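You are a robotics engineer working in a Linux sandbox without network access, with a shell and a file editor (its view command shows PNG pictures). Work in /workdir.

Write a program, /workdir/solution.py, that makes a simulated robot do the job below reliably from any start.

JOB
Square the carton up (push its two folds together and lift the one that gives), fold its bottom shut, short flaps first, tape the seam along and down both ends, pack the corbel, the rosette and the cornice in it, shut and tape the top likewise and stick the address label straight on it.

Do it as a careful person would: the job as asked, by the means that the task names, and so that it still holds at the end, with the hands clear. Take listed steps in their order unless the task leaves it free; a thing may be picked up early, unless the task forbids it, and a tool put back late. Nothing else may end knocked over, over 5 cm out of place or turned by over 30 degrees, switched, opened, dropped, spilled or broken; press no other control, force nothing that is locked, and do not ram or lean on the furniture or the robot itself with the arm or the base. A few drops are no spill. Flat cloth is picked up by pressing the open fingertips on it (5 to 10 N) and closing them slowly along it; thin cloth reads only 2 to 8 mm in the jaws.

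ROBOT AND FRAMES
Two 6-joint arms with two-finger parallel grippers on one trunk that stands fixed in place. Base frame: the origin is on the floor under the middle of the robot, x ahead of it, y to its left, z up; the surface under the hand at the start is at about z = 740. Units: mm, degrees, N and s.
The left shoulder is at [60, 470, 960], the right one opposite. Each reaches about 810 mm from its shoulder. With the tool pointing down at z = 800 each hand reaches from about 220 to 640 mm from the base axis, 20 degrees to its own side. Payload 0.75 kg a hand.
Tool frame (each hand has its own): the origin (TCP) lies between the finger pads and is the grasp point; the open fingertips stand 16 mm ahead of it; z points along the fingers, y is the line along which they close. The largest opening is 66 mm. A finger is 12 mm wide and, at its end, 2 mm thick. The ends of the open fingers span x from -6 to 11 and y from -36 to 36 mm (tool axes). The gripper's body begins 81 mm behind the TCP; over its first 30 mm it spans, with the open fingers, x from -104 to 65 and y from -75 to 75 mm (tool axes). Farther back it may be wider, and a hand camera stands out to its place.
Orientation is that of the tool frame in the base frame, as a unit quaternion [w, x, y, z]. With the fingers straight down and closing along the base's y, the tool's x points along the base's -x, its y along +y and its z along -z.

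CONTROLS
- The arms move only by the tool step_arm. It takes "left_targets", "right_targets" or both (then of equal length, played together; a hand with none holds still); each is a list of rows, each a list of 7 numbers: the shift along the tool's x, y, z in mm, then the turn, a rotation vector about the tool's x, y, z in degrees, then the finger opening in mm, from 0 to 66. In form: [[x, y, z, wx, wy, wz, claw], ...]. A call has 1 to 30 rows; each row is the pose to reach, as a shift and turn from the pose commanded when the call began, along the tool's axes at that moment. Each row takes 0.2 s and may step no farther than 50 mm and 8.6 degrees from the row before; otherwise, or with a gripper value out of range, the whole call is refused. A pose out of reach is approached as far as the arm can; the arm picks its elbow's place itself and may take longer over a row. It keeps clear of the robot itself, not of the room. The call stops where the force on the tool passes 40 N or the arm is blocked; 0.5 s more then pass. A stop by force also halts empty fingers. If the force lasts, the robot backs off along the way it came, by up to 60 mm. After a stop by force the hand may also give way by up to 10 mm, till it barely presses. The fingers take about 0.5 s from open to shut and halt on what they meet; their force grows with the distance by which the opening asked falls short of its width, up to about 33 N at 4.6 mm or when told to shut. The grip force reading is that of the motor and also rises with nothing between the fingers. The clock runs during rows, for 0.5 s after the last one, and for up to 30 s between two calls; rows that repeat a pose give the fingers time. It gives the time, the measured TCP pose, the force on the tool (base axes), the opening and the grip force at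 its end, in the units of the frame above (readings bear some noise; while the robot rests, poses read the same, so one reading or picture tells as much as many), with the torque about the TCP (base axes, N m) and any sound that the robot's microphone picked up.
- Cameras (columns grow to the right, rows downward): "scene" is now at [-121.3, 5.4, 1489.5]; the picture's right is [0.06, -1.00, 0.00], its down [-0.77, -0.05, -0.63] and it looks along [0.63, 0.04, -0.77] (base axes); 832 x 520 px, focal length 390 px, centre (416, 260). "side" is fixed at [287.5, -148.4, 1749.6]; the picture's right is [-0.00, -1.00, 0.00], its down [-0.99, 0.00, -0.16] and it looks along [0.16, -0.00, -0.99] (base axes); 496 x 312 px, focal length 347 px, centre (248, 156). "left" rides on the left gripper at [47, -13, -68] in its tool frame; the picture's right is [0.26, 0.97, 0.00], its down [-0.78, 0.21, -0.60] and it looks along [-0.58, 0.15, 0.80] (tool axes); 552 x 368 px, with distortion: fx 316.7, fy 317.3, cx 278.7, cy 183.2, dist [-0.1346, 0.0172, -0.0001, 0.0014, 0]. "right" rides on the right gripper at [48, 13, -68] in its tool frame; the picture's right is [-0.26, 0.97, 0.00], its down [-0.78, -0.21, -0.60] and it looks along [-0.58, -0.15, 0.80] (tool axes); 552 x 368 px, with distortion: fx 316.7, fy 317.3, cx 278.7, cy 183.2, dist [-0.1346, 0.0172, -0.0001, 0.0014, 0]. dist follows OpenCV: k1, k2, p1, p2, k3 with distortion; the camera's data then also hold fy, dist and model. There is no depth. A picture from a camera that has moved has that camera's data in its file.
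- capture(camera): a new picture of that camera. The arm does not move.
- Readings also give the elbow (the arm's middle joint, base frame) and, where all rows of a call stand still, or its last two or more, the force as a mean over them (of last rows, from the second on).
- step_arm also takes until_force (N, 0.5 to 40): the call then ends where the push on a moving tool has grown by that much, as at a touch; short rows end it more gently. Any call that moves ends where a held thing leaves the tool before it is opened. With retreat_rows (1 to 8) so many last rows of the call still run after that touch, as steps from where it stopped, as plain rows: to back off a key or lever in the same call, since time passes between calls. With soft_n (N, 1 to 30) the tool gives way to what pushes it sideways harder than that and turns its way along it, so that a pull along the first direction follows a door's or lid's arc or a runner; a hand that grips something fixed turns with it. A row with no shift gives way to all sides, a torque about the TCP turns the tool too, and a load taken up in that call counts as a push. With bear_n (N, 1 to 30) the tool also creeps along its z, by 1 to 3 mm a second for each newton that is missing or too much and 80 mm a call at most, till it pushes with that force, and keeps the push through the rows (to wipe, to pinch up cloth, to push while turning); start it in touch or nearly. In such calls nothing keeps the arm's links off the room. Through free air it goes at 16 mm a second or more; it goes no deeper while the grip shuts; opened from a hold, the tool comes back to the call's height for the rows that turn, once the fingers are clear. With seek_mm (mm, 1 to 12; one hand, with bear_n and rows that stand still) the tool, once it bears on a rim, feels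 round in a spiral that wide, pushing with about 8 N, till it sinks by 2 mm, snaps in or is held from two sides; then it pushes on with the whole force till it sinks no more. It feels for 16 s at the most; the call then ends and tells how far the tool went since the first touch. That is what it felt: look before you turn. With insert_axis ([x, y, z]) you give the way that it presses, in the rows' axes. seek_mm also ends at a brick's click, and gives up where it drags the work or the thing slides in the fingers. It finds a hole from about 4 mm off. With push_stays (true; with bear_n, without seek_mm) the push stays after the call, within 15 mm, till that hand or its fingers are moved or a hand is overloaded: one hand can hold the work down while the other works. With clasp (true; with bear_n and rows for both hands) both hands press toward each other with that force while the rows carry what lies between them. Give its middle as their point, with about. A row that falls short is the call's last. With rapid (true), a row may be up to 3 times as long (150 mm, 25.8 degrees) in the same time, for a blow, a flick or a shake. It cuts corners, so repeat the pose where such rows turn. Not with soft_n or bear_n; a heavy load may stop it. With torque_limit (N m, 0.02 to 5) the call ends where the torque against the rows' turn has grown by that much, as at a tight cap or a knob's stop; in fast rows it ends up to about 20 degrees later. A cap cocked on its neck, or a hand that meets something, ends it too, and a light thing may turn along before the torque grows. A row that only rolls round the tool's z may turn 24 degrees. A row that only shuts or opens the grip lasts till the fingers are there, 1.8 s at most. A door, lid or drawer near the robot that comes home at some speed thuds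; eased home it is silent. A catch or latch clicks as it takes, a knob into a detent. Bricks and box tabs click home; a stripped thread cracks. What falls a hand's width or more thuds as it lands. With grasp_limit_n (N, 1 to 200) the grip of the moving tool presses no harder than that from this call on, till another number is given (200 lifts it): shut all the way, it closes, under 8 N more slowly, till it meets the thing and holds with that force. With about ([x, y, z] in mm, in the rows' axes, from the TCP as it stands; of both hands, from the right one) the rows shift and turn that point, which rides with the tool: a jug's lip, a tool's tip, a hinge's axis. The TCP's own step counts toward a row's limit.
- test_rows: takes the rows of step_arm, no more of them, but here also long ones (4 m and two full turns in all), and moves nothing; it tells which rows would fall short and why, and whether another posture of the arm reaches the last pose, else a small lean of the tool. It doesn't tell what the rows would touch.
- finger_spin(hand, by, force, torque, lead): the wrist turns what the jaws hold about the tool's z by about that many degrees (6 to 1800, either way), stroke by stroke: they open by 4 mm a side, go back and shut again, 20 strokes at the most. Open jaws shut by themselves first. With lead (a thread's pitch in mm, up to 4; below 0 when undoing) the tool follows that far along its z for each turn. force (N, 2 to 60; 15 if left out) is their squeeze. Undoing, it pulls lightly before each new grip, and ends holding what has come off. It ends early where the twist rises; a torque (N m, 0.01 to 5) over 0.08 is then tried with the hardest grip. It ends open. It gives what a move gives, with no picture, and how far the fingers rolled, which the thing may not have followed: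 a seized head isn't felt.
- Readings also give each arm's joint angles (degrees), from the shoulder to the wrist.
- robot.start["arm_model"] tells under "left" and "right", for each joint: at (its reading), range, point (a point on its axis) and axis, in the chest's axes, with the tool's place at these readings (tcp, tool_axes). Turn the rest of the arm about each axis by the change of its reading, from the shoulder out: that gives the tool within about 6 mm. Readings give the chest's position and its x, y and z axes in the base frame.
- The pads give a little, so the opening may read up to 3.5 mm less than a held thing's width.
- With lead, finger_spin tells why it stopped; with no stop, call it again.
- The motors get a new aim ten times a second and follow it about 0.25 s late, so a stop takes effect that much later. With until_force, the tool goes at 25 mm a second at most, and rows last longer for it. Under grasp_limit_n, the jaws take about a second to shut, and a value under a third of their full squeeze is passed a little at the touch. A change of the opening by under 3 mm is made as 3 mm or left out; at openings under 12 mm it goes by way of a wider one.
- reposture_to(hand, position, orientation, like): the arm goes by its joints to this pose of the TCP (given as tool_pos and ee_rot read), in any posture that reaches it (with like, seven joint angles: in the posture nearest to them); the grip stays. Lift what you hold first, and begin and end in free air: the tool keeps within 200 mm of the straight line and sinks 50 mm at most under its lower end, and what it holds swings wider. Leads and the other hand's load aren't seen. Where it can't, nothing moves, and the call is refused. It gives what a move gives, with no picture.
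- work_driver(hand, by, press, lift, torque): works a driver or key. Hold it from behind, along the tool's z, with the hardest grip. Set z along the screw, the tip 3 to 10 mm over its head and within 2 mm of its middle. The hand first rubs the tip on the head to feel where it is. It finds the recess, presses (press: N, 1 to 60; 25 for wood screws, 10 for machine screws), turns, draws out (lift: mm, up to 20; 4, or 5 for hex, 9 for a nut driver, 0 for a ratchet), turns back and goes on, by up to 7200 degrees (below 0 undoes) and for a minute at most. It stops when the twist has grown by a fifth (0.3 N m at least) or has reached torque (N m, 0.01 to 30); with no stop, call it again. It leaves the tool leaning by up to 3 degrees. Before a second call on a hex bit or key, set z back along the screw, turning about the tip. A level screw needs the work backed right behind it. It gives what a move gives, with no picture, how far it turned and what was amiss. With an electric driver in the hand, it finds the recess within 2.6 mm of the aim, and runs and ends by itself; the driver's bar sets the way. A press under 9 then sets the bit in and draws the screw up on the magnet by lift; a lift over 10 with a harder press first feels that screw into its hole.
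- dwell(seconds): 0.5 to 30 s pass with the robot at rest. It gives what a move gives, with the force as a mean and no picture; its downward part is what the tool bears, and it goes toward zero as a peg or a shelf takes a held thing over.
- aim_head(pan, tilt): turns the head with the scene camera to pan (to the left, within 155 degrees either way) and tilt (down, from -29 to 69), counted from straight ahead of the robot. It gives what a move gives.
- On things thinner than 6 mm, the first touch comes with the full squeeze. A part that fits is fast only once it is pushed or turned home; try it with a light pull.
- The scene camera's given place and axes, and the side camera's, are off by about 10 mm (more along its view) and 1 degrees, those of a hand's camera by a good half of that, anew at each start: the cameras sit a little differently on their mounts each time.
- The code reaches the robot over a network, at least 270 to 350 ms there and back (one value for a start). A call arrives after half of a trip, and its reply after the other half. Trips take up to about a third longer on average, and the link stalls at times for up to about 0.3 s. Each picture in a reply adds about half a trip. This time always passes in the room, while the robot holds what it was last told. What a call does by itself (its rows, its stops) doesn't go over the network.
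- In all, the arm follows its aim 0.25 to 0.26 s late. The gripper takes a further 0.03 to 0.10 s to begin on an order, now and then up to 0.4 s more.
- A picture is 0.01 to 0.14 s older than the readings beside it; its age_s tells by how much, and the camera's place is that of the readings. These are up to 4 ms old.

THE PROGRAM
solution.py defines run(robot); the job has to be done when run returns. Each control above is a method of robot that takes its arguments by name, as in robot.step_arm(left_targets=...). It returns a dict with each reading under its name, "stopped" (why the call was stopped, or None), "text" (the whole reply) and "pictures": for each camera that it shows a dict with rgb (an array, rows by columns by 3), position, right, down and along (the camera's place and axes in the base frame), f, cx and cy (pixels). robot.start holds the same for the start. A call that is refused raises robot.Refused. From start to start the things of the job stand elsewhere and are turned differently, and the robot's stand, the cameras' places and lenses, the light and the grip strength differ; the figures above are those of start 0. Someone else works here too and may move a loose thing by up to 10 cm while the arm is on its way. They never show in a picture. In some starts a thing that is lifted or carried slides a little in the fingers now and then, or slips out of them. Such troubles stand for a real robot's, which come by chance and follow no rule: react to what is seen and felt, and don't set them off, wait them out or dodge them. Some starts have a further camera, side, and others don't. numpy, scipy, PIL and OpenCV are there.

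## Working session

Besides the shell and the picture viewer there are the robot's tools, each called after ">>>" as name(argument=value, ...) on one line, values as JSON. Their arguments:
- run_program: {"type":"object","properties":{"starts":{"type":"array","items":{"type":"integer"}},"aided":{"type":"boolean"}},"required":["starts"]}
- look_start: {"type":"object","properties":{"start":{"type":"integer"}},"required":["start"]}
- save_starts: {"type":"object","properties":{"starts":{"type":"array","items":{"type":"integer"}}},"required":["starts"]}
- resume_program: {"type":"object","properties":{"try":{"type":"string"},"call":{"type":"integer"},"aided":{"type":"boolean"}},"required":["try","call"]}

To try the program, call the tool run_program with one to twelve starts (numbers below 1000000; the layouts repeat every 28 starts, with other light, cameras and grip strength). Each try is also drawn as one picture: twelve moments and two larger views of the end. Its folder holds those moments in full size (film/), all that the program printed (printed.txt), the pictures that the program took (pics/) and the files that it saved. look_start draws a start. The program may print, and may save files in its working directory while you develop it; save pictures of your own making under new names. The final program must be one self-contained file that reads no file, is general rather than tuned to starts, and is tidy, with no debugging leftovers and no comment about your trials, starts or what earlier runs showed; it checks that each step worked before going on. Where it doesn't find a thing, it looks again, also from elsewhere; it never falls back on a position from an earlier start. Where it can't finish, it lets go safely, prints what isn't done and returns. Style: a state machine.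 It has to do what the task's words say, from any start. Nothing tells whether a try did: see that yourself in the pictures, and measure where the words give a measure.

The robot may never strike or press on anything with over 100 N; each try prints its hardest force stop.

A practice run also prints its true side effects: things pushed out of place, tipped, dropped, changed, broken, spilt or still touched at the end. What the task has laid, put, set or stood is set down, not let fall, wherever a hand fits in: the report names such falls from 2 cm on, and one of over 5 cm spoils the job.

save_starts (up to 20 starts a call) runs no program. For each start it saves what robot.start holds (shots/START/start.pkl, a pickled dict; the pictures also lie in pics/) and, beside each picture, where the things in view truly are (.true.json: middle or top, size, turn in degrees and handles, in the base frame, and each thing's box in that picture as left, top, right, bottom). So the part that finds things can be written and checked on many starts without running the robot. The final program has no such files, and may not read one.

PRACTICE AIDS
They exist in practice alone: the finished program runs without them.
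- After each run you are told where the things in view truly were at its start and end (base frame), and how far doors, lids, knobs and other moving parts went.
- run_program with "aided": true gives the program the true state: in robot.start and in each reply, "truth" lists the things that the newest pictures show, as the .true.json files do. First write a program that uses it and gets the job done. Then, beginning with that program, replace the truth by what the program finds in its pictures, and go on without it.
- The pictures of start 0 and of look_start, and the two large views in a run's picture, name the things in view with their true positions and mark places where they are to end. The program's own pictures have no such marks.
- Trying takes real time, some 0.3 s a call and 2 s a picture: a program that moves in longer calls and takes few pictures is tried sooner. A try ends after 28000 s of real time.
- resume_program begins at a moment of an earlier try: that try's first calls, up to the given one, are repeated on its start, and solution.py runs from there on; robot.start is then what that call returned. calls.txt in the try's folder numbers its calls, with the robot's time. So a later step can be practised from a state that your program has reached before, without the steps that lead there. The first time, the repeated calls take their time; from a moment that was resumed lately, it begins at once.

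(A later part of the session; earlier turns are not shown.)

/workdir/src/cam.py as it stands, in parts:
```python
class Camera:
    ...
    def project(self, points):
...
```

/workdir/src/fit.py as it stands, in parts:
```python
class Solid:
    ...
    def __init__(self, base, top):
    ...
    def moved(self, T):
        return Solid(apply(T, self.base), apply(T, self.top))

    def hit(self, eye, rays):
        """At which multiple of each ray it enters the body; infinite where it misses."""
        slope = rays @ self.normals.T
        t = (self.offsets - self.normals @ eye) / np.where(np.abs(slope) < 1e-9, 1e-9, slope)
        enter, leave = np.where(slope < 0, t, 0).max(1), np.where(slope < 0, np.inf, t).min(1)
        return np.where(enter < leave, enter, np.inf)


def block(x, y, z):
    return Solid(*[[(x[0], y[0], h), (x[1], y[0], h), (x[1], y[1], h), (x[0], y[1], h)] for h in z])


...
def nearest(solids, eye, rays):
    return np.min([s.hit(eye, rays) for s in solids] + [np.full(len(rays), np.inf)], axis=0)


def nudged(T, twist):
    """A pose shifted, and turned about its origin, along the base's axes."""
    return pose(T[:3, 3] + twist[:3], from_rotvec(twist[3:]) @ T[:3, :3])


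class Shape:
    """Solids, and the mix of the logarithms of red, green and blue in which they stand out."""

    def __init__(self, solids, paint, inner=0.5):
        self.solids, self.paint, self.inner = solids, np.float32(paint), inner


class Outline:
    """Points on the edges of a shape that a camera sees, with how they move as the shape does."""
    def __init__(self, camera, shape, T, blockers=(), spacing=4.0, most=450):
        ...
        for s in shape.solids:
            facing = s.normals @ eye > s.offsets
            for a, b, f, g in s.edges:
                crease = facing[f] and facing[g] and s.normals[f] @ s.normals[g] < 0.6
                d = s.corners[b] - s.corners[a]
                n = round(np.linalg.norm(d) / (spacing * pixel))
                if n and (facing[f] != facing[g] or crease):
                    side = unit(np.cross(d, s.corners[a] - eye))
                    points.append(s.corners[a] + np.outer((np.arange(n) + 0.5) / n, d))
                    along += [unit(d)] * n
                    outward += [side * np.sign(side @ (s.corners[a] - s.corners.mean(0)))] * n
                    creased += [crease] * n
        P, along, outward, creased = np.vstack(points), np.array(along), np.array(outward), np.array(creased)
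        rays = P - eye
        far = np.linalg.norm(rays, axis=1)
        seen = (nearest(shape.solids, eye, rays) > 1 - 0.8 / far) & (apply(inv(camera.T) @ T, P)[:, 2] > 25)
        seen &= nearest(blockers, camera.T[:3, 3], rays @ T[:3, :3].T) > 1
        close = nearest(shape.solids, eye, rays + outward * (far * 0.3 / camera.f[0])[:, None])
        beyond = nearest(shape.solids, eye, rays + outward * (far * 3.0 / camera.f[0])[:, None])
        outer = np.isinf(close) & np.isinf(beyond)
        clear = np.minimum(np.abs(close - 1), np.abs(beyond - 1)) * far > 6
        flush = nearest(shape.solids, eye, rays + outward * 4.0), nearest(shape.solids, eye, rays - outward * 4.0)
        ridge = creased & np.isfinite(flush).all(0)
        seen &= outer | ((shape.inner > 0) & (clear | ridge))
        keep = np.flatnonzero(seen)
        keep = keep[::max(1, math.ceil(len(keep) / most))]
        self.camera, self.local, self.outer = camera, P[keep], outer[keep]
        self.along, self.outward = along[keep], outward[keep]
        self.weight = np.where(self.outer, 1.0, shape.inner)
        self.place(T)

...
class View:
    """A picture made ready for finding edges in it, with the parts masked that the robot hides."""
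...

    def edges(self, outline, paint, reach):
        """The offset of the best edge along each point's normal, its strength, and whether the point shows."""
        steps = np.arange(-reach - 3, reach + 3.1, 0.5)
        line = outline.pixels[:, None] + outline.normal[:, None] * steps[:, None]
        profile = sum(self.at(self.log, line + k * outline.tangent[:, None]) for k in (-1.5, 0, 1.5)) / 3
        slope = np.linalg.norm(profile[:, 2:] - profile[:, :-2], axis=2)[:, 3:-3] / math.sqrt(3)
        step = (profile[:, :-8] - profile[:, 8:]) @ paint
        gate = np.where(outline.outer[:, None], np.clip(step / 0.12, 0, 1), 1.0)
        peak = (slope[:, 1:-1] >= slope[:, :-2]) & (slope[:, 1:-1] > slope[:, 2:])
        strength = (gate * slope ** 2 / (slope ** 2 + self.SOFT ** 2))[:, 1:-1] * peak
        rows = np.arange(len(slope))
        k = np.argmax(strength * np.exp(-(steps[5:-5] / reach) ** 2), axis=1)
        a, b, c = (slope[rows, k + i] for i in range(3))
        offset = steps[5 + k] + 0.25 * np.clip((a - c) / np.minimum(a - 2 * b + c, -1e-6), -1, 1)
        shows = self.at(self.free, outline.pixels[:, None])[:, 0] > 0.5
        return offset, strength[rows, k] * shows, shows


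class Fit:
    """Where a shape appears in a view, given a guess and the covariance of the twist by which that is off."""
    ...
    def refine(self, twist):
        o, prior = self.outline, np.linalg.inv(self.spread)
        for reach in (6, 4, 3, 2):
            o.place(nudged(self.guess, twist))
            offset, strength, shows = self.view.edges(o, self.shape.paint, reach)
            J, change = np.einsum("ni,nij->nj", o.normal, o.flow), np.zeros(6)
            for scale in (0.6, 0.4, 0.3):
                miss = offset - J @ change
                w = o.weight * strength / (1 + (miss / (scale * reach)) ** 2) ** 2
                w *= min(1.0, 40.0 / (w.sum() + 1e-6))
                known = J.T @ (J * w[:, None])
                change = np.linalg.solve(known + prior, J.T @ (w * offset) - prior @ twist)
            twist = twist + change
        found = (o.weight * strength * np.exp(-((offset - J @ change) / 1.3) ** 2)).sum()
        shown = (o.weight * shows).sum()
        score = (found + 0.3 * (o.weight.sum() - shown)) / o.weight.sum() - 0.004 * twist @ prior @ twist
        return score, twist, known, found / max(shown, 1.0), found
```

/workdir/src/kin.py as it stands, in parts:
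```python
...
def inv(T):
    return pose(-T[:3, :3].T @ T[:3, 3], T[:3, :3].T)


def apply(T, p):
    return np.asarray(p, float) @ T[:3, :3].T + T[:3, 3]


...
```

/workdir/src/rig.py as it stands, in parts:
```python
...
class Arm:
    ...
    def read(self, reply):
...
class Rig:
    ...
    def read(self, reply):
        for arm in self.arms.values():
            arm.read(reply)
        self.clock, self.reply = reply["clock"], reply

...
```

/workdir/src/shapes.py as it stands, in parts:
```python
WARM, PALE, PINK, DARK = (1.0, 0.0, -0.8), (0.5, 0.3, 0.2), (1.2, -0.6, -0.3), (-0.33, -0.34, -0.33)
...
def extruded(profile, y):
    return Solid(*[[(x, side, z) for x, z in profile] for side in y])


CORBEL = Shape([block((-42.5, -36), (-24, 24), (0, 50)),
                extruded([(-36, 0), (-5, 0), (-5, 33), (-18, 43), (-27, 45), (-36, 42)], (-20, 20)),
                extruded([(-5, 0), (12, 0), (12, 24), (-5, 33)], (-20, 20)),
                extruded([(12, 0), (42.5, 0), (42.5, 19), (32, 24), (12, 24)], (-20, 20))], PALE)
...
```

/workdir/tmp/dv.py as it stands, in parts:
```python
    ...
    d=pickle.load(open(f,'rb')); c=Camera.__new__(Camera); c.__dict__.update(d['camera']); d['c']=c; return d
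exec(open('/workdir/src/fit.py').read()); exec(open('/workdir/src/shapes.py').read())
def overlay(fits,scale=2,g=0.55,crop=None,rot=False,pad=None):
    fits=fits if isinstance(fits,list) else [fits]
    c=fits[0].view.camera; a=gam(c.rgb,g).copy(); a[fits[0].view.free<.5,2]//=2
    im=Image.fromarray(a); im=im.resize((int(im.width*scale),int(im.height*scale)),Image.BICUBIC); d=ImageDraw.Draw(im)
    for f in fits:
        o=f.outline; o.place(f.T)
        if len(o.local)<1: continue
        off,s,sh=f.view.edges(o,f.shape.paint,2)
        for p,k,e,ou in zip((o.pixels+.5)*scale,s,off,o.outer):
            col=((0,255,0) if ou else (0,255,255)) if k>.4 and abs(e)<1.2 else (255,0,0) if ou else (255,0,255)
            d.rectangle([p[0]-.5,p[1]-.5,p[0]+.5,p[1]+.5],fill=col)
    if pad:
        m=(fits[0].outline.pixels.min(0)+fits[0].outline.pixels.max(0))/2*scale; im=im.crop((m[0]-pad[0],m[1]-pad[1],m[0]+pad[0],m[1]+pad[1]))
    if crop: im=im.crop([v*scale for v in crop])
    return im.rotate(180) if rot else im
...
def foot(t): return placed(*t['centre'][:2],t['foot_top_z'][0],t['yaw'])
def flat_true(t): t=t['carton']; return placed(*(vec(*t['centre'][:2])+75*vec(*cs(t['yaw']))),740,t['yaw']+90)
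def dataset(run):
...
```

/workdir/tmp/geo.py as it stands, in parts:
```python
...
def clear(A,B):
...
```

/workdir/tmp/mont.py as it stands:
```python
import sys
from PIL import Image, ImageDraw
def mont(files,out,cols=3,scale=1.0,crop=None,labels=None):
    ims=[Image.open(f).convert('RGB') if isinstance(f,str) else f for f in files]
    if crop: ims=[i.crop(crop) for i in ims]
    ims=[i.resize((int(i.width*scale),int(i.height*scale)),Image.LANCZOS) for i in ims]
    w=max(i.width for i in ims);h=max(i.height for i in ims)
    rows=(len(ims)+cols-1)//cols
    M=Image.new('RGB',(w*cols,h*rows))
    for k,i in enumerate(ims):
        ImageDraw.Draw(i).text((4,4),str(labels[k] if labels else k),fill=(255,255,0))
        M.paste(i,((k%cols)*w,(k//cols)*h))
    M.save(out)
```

View /workdir/tmp/m1.png

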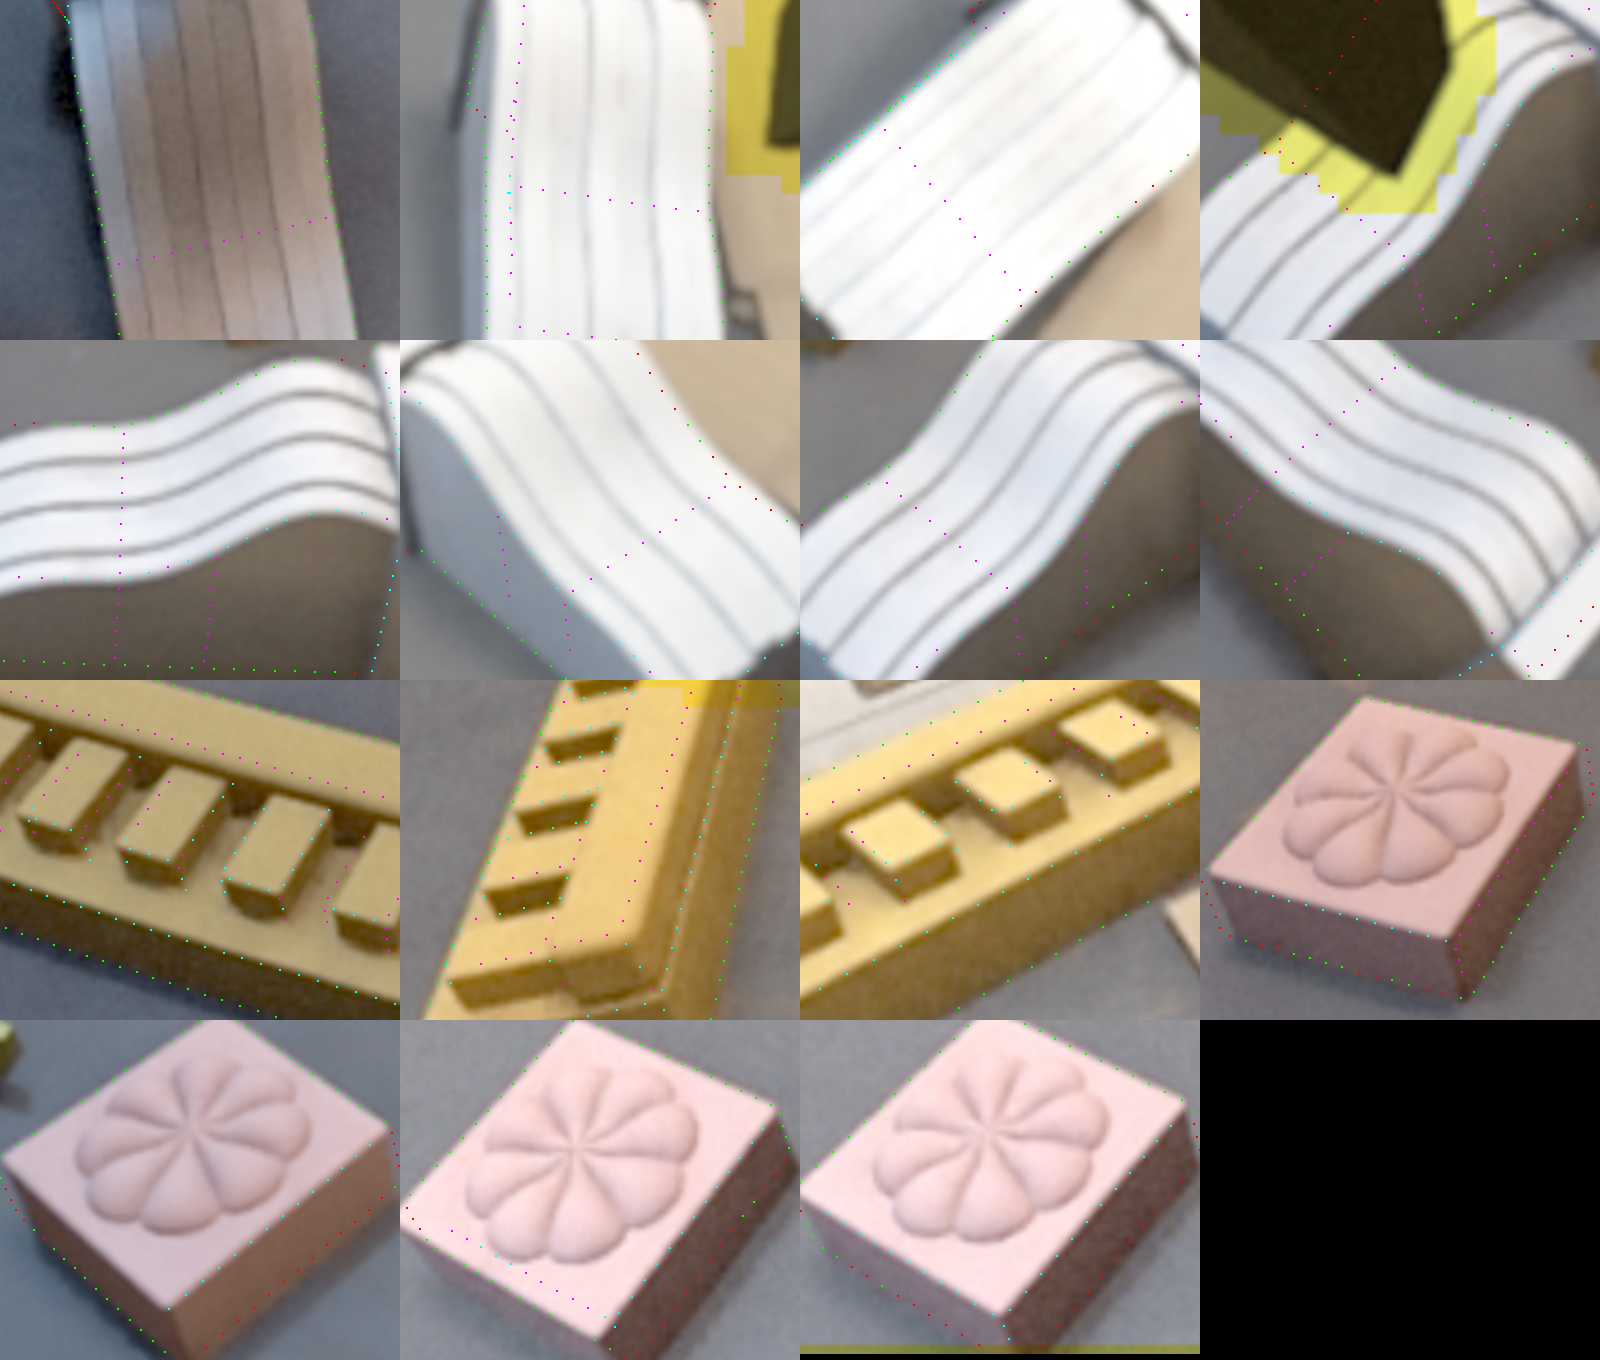

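```bash
cd /workdir && python3 - <<'E'
s=open('src/fit.py').read()
s=s.replace('''    def hit(self, eye, rays):''','''    def holds(self, points):
        return (points @ self.normals.T < self.offsets).all(1)

    def hit(self, eye, rays):''')
s=s.replace('''                    points.append(s.corners[a] + np.outer((np.arange(n) + 0.5) / n, d))
''','''                    line = s.corners[a] + np.outer((np.arange(n) + 0.5) / n, d)
                    lean = (s.normals[f] - s.normals[g]) * 0.8
                    points.append(line)
                    creased.append(crease & ~np.any([o.holds(line + k * lean) for o in shape.solids for k in (-1, 1)], 0))
''')
s=s.replace('''                    creased += [crease] * n
''','')
s=s.replace("np.array(outward), np.array(creased)","np.array(outward), np.concatenate(creased)")
s=s.replace('''        flush = nearest(shape.solids, eye, rays + outward * 4.0), nearest(shape.solids, eye, rays - outward * 4.0)
        ridge = creased & np.isfinite(flush).all(0)
        seen &= outer | ((shape.inner > 0) & (clear | ridge))''','''        seen &= outer | ((shape.inner > 0) & (clear | creased))''')
open('src/fit.py','w').write(s)
E
cd tmp; cat > t.py <<'E'
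from dv import *
def corbel(p):
    w,px,h0,h1,h2,h3,h4,h5,h6,pw=p
    return Shape([block((-42.5, px), (-pw, pw), (0, 50)),
                extruded([(px, 0), (-5, 0), (-5, h3), (-17, h2), (-26, h1), (px, h0)], (-w, w)),
                extruded([(-5, 0), (10, 0), (10, h4), (-5, h3)], (-w, w)),
                extruded([(10, 0), (42.5, 0), (42.5, h6), (30, h5), (10, h4)], (-w, w))], PALE)
def cornice(p):
    h,y0,y1,x1,hd,yd,wd,pitch=p
    return Shape([block((-55, 55), (-22, 22), (0, h)), block((-x1, x1), (y0, y1), (h, 34))]
                + [block((x - wd, x + wd), (yd, y0), (h, hd)) for x in np.arange(-2,3)*pitch], WARM)
def rosette(p): return Shape([block((-p[1], p[1]), (-p[1], p[1]), (0, p[0]))], PINK)
P={'corbel':(corbel,[21,-36,42,45,43,33,24.5,23,19,24]),'cornice':(cornice,[18,5,21,54,28,-13,6,21]),'rosette':(rosette,[21,26])}
C={k:[] for k in P}
for s in range(4):
  for d in dataset(f'049_start{s}'):
    if d['cam']=='scene': continue
    c=d['c']; v=View(c,d['hide'])
    for nm in P:
        T=foot(d['truth'][nm]); uv=c.project(T[:3,3]); z=apply(inv(c.T),T[:3,3])[2]
        if 50<z<400 and 40<uv[0]<510 and 30<uv[1]<340 and v.free[int(uv[1]),int(uv[0])]>0:
            f=Fit(v,P[nm][0](P[nm][1]),T,np.diag([12,12,12,3,3,3])**2); v.maps.clear()
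            if f.quality>0.45: C[nm].append(f)
def ev(nm,p,keep=False):
    S=P[nm][0](p); tot=0
    for f in C[nm]:
        f.shape=S; f.outline=Outline(f.view.camera,S,nudged(f.guess,f.twist)); r=f.refine(f.twist); tot+=r[3]
        if keep: f.twist=r[1]; f.T=nudged(f.guess,r[1])
    return tot/len(C[nm])
ims=[]
for nm in P:
    p=np.array(P[nm][1],float); best=ev(nm,p); print(nm,len(C[nm]),best)
    for st in (2,1,1,0.5):
        for i in range(len(p)):
            for sg in (1,-1):
                while True:
                    q=p.copy(); q[i]+=sg*st; e=ev(nm,q)
                    if e>best+0.002: best,p=e,q
                    else: break
        best=ev(nm,p,True)
    print(p,best)
    C[nm].sort(key=lambda f:np.linalg.norm(f.T[:3,3]-f.view.camera.T[:3,3]))
    ims+=[overlay(f,np.linalg.norm(f.T[:3,3]-f.view.camera.T[:3,3])/(75 if nm=='rosette' else 110),rot=True,pad=(200,150)) for f in C[nm][:8:2]]
mont(ims,'m1.png',4,1,labels=['']*16)
E
rm -f m1.png; time python3 t.py
```

```text
corbel 15 0.577023225493982
[ 21.  -33.   42.   45.   47.   37.   28.5  24.   19.   24. ] 0.6758751040927397
cornice 13 0.7498839092538649
[ 18.5   5.   22.   54.5  29.  -14.5   9.   21. ] 0.7880815707746932
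rosette 14 0.8266328942401409
[20.5 26. ] 0.8292820285364737
real	0m57.625s
user	1m1.268s
sys	0m0.784s
```

View /workdir/tmp/m1.png

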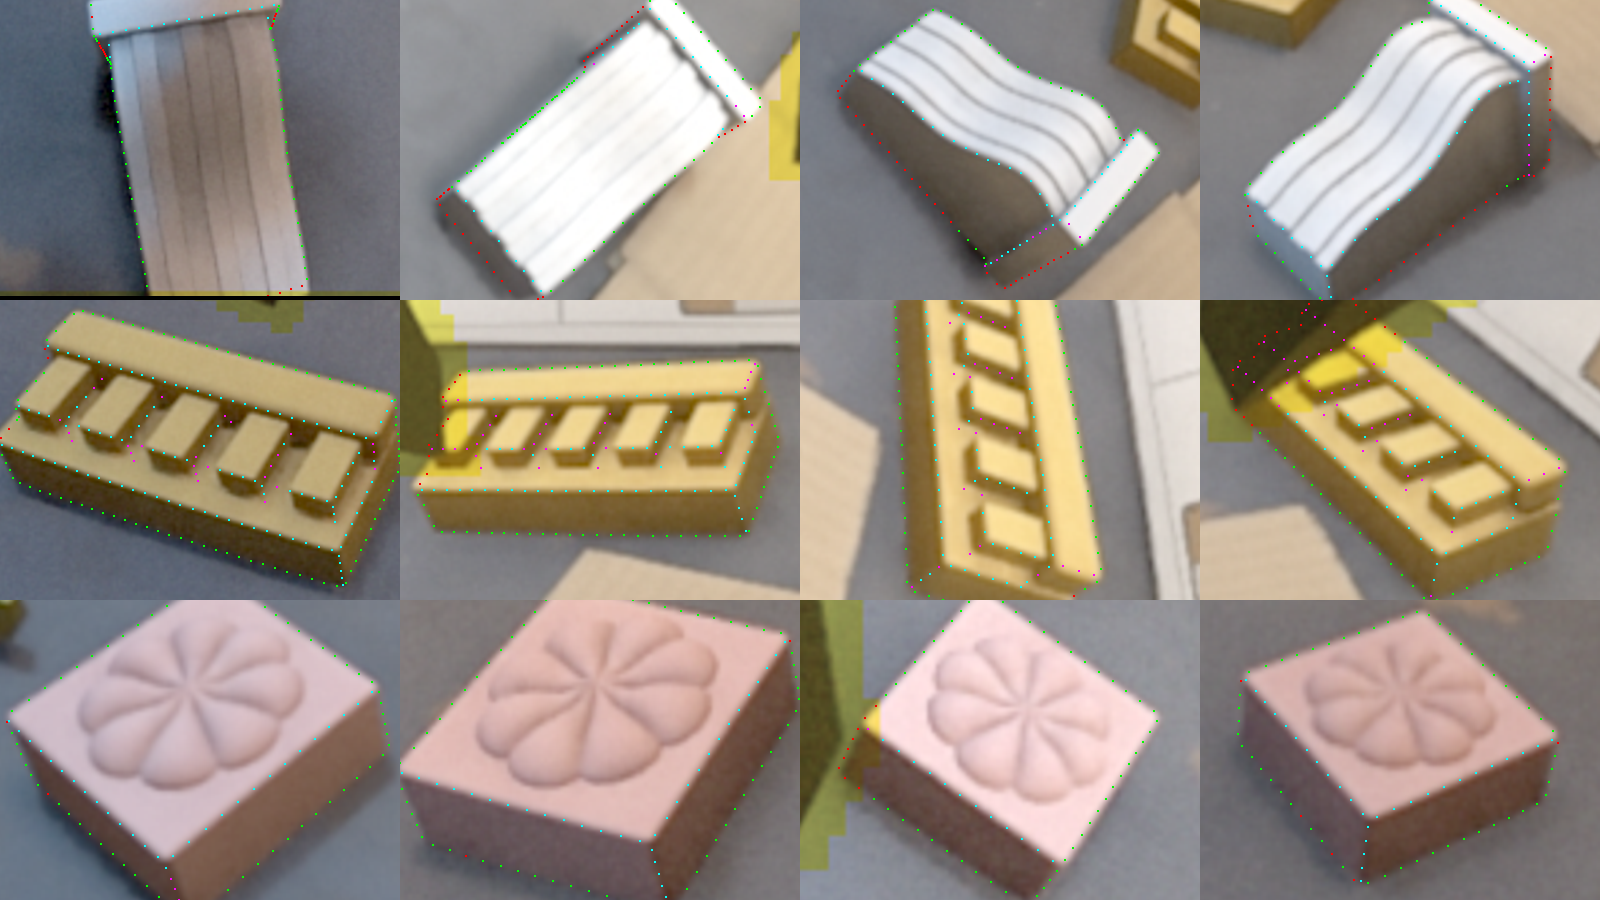

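```bash
cd /workdir && python3 - <<'E'
s=open('src/shapes.py').read()
a=s.index('CORBEL =')
s=s[:a]+'''CORBEL = Shape([block((-42.5, -34), (-24, 24), (0, 50)),
                extruded([(-34, 0), (-5, 0), (-5, 37), (-17, 46.5), (-26, 46), (-34, 42)], (-21, 21)),
                extruded([(-5, 0), (10, 0), (10, 28), (-5, 37)], (-21, 21)),
                extruded([(10, 0), (42.5, 0), (42.5, 19), (30, 24), (10, 28)], (-21, 21))], PALE, doubt=0.6)
CORNICE = Shape([block((-55, 55), (-22, 22), (0, 18.5)), block((-54.5, 54.5), (5, 22), (18.5, 34))]
                + [block((x - 6.5, x + 6.5), (-14.5, 5), (18.5, 29)) for x in range(-42, 43, 21)], WARM)
ROSETTE = Shape([block((-26, 26), (-26, 26), (0, 21))], PINK)
FLAT = Shape([block((-124, 124), (-182, 182), (1, 10))], WARM)
LABEL = Shape([block((-38, 38), (-57, 57), (-0.3, 0))], PALE, 0.0)
ITEMS = {"corbel": CORBEL, "cornice": CORNICE, "rosette": ROSETTE}
'''
open('src/shapes.py','w').write(s)
s=open('src/fit.py').read()
s=s.replace('''    def __init__(self, solids, paint, inner=0.5):
        self.solids, self.paint, self.inner = solids, np.float32(paint), inner''','''    def __init__(self, solids, paint, inner=0.5, doubt=0.0):
        self.solids, self.paint, self.inner, self.doubt = solids, np.float32(paint), inner, doubt''')
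s=s.replace("def edges(self, outline, paint, reach):","def edges(self, outline, shape, reach):")
s=s.replace("profile[:, 8:]) @ paint","profile[:, 8:]) @ shape.paint").replace("np.clip(step / 0.12, 0, 1)","np.clip(step / 0.12, shape.doubt, 1)")
s=s.replace("self.view.edges(o, self.shape.paint, reach)","self.view.edges(o, self.shape, reach)")
open('src/fit.py','w').write(s)
s=open('tmp/dv.py').read()
s=s.replace("f.view.edges(o,f.shape.paint,2)","f.view.edges(o,f.shape,2)")
open('tmp/dv.py','w').write(s)
E
cd tmp; cat > t.py <<'E'
from dv import *
ims=[]
for s in (1,2):
  for d in dataset(f'049_start{s}'):
    if d['cam']=='scene': continue
    c=d['c']; v=View(c,d['hide'])
    B=[x.moved(foot(d['truth'][nm])) for nm in ITEMS for x in ITEMS[nm].solids]
    f=Fit(v,FLAT,flat_true(d['truth']),np.diag([15,15,15,3,3,3])**2,B); print(s,d['n'],d['cam'],f.twist,round(f.quality,2),round(f.count)); ims.append((f.count,overlay(f,1.5,rot=True)))
ims.sort(key=lambda r:-r[0])
mont([r[1] for r in ims[:4]],'m1.png',2,1,labels=['']*16)
E
rm -f m1.png; time python3 t.py
```

```text
1 6 right [-8.  10.6 -3.6 -2.9  0.6  1.1] 0.67 46
1 9 left [  6.2 -15.   -6.5  -1.3   1.1   1.7] 0.77 112
1 14 left [  5.1 -10.7  -4.9  -1.1   0.3   1.7] 0.67 129
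1 17 left [ 10.1 -13.8  -7.   -1.3   0.8   1.4] 0.74 110
1 20 left [-4.9 -4.1 -8.  -2.1  0.4 -0.2] 0.58 46
1 22 left [ -8.8 -16.9   9.2  -1.9   0.9  -0.7] 0.7 91
1 26 left [-5.8 -2.8  3.5  0.1  1.8  0. ] 0.82 142
1 30 left [ 0.6 -6.2 -5.2 -2.3  1.7 -0. ] 0.61 73
1 32 left [  2.7 -12.   -6.9  -1.7   1.3   1. ] 0.74 125
1 40 right [ 4.2  2.8 -7.  -2.7  2.   0.2] 0.75 128
1 45 right [ 2.3 -6.  -3.7 -2.4  0.9  1. ] 0.71 103
1 50 right [ 5.   1.7 -9.4 -2.5  1.9  0.3] 0.78 108
1 53 right [-4.4 -3.1 -0.7 -1.   1.7  1.9] 0.65 113
1 57 right [ 1.3  4.7 -4.8 -0.1  1.9  1.5] 0.76 128
1 63 right [-1.4  0.  -0.9 -0.2  0.6  1. ] 0.76 83
1 67 right [-1.8 -3.2 -7.9 -1.1  0.7  0.6] 0.74 90
1 69 right [ 1.7 -3.  -5.  -0.5  1.3  3.2] 0.65 124
2 6 right [-29.2 -17.5 -20.3  -4.8   2.7   3.9] 0.72 58
2 10 left [ 2.  -3.5 -3.3 -3.9  4.7  3.9] 0.74 150
2 12 left [ 2.4  1.  -4.2 -4.4  4.4  3.5] 0.62 142
2 15 left [ 9.4 -6.  -6.2 -3.6  4.8  4.5] 0.71 133
2 17 left [ -8.8   6.1 -14.5  -4.    1.8   3.9] 0.61 56
2 22 left [-10.2 -15.2  15.2  -4.1   3.6   2.5] 0.87 125
2 25 left [-6.2  2.6  6.2 -1.5  5.3  3.1] 0.83 115
2 28 left [  2.5   0.6 -10.4  -4.9   3.    3.3] 0.68 81
2 30 left [-1.9 -1.8 -2.1 -3.4  5.5  4. ] 0.75 135
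2 37 right [11.3 -6.8 -9.  -6.1  0.3  3.9] 0.73 120
2 42 right [  9.2 -14.5  -4.1  -5.7  -0.2   5.2] 0.68 95
2 47 right [ 12.2  -7.8 -12.9  -6.3  -0.1   3.6] 0.75 100
2 50 right [ 18.4 -13.8  -4.4  -5.5   0.4   4.4] 0.7 114
2 54 right [  0.8 -11.  -13.   -3.6  -0.6   4.9] 0.79 124
2 58 right [  8.2 -10.6  -6.4  -5.9  -0.8   4.8] 0.7 93
2 63 right [  2.1 -14.4  -5.8  -6.2  -1.6   3.5] 0.72 85
2 65 right [  9.9  -7.1 -10.8  -5.6  -0.5   4.5] 0.68 126
real	0m8.490s
user	0m13.817s
sys	0m0.318s
```

View /workdir/tmp/m1.png

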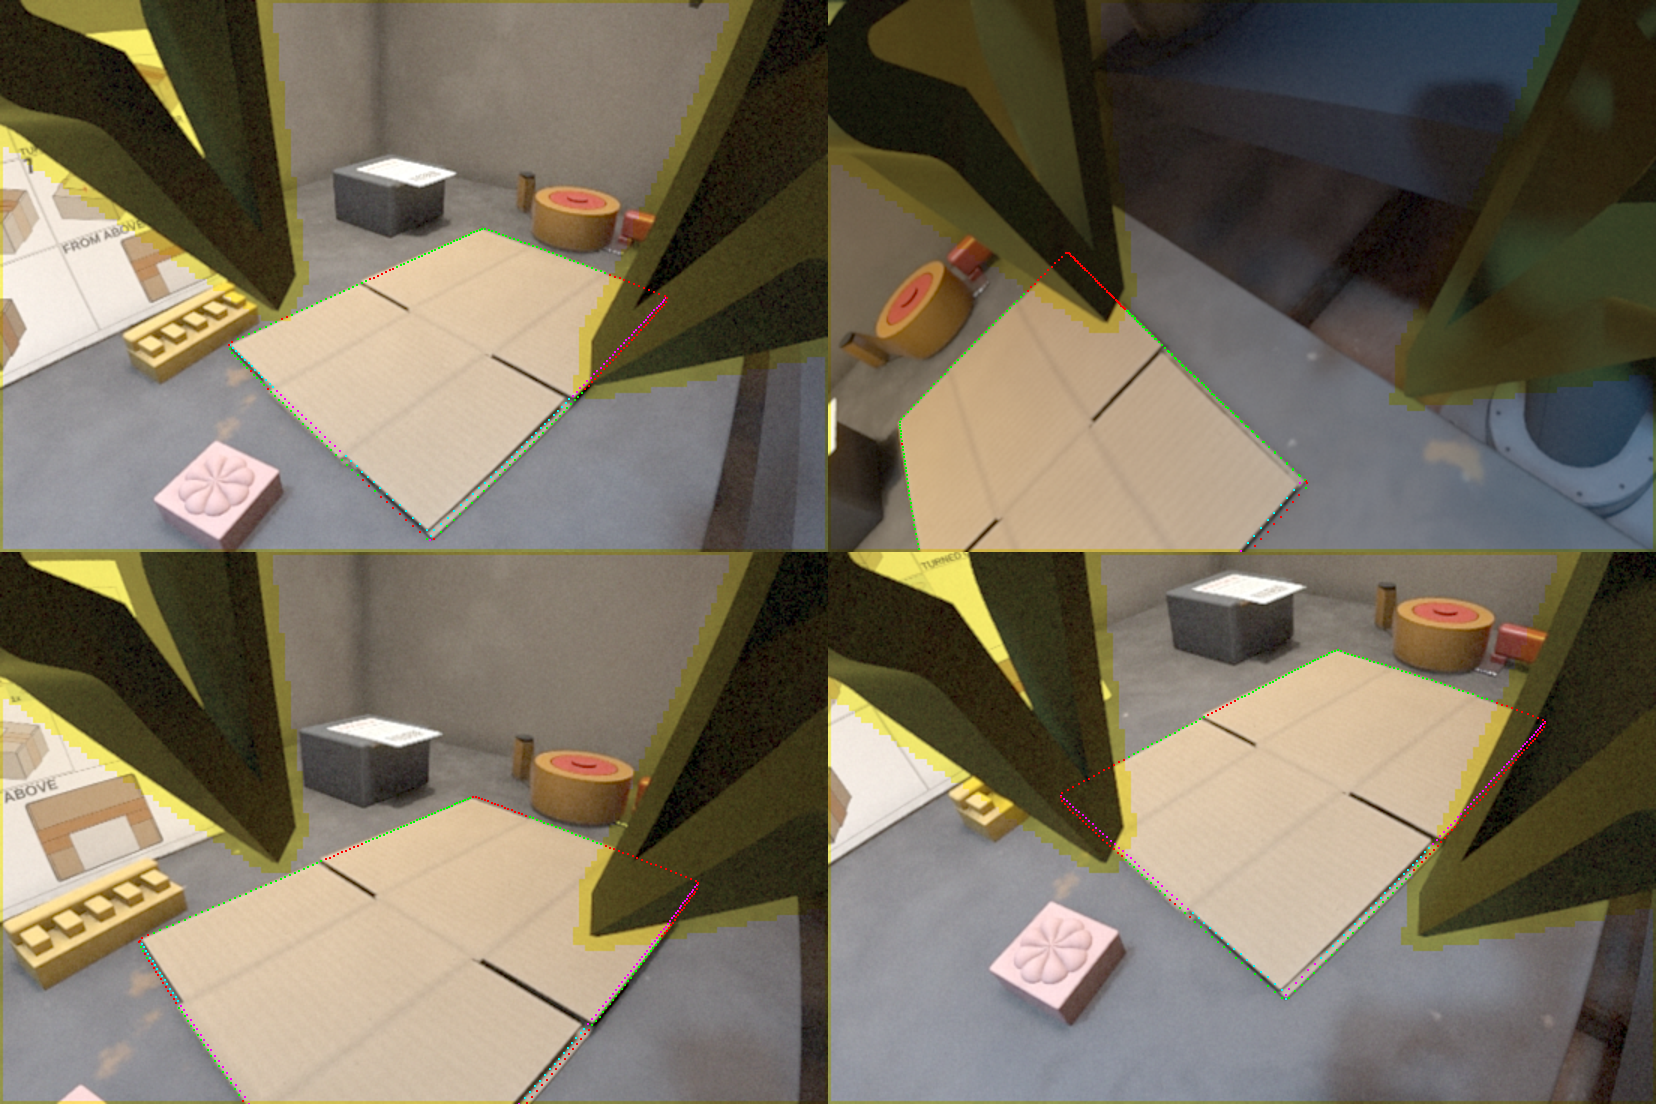

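```bash
cd /workdir/tmp; cat > t.py <<'E'
from dv import *
def flat(p):
    zl,zb,il,ib,yl,yr,xs,xl,ys,f=p
    S=[block((-48,48),(-30,yl),(0,3)),block((-xl,xl),(-30+ib,180-f),(0,3)),block((-xs,xs),(-180+il,-30-il),(0,3)),
       block((-44,44),(30,yl),(zl-3,zl)),block((-xs,xs),(ys+il,180-il),(zl-3,zl)),
       block((-48,48),(yr,30),(zb-3,zb)),block((-xl,xl),(-180+f,ys-ib),(zb-3,zb))]
    return Shape(S,WARM,0.3)
p=np.array([9.5,12.5,3,1.5,181,-181,120,124,30,1.5]); C=[]
for s in range(4):
  for d in dataset(f'049_start{s}')[::2]:
    if d['cam']=='scene': continue
    c=d['c']; v=View(c,d['hide'])
    B=[x.moved(foot(d['truth'][nm])) for nm in ITEMS for x in ITEMS[nm].solids]
    f=Fit(v,flat(p),flat_true(d['truth']),np.diag([15,15,15,3,3,3])**2,B); v.maps.clear(); f.B=B
    if f.count>80: C.append(f)
def ev(p,keep=False):
    S=flat(p); tot=0
    for f in C:
        f.shape=S; f.outline=Outline(f.view.camera,S,nudged(f.guess,f.twist),f.B); r=f.refine(f.twist); tot+=r[3]
        if keep: f.twist=r[1]; f.T=nudged(f.guess,r[1])
    return tot/len(C)
best=ev(p); print(len(C),best)
for st in (1,1,0.5):
    for i in range(len(p)):
        for sg in (1,-1):
            while True:
                q=p.copy(); q[i]+=sg*st; e=ev(q)
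                if e>best+0.001: best,p=e,q
                else: break
    best=ev(p,True)
print(p,best)
C.sort(key=lambda f:-f.count)
mont([overlay(f,1.5,rot=True) for f in C[:8:2]],'m1.png',2,1,labels=['']*16)
E
rm -f m1.png; time python3 t.py
```

```text
15 0.7585130128503599
[   9.     9.5    0.     0.5  181.5 -180.   120.   124.    30.     3.5] 0.8101018332943183
real	0m42.203s
user	0m48.851s
sys	0m0.525s
```

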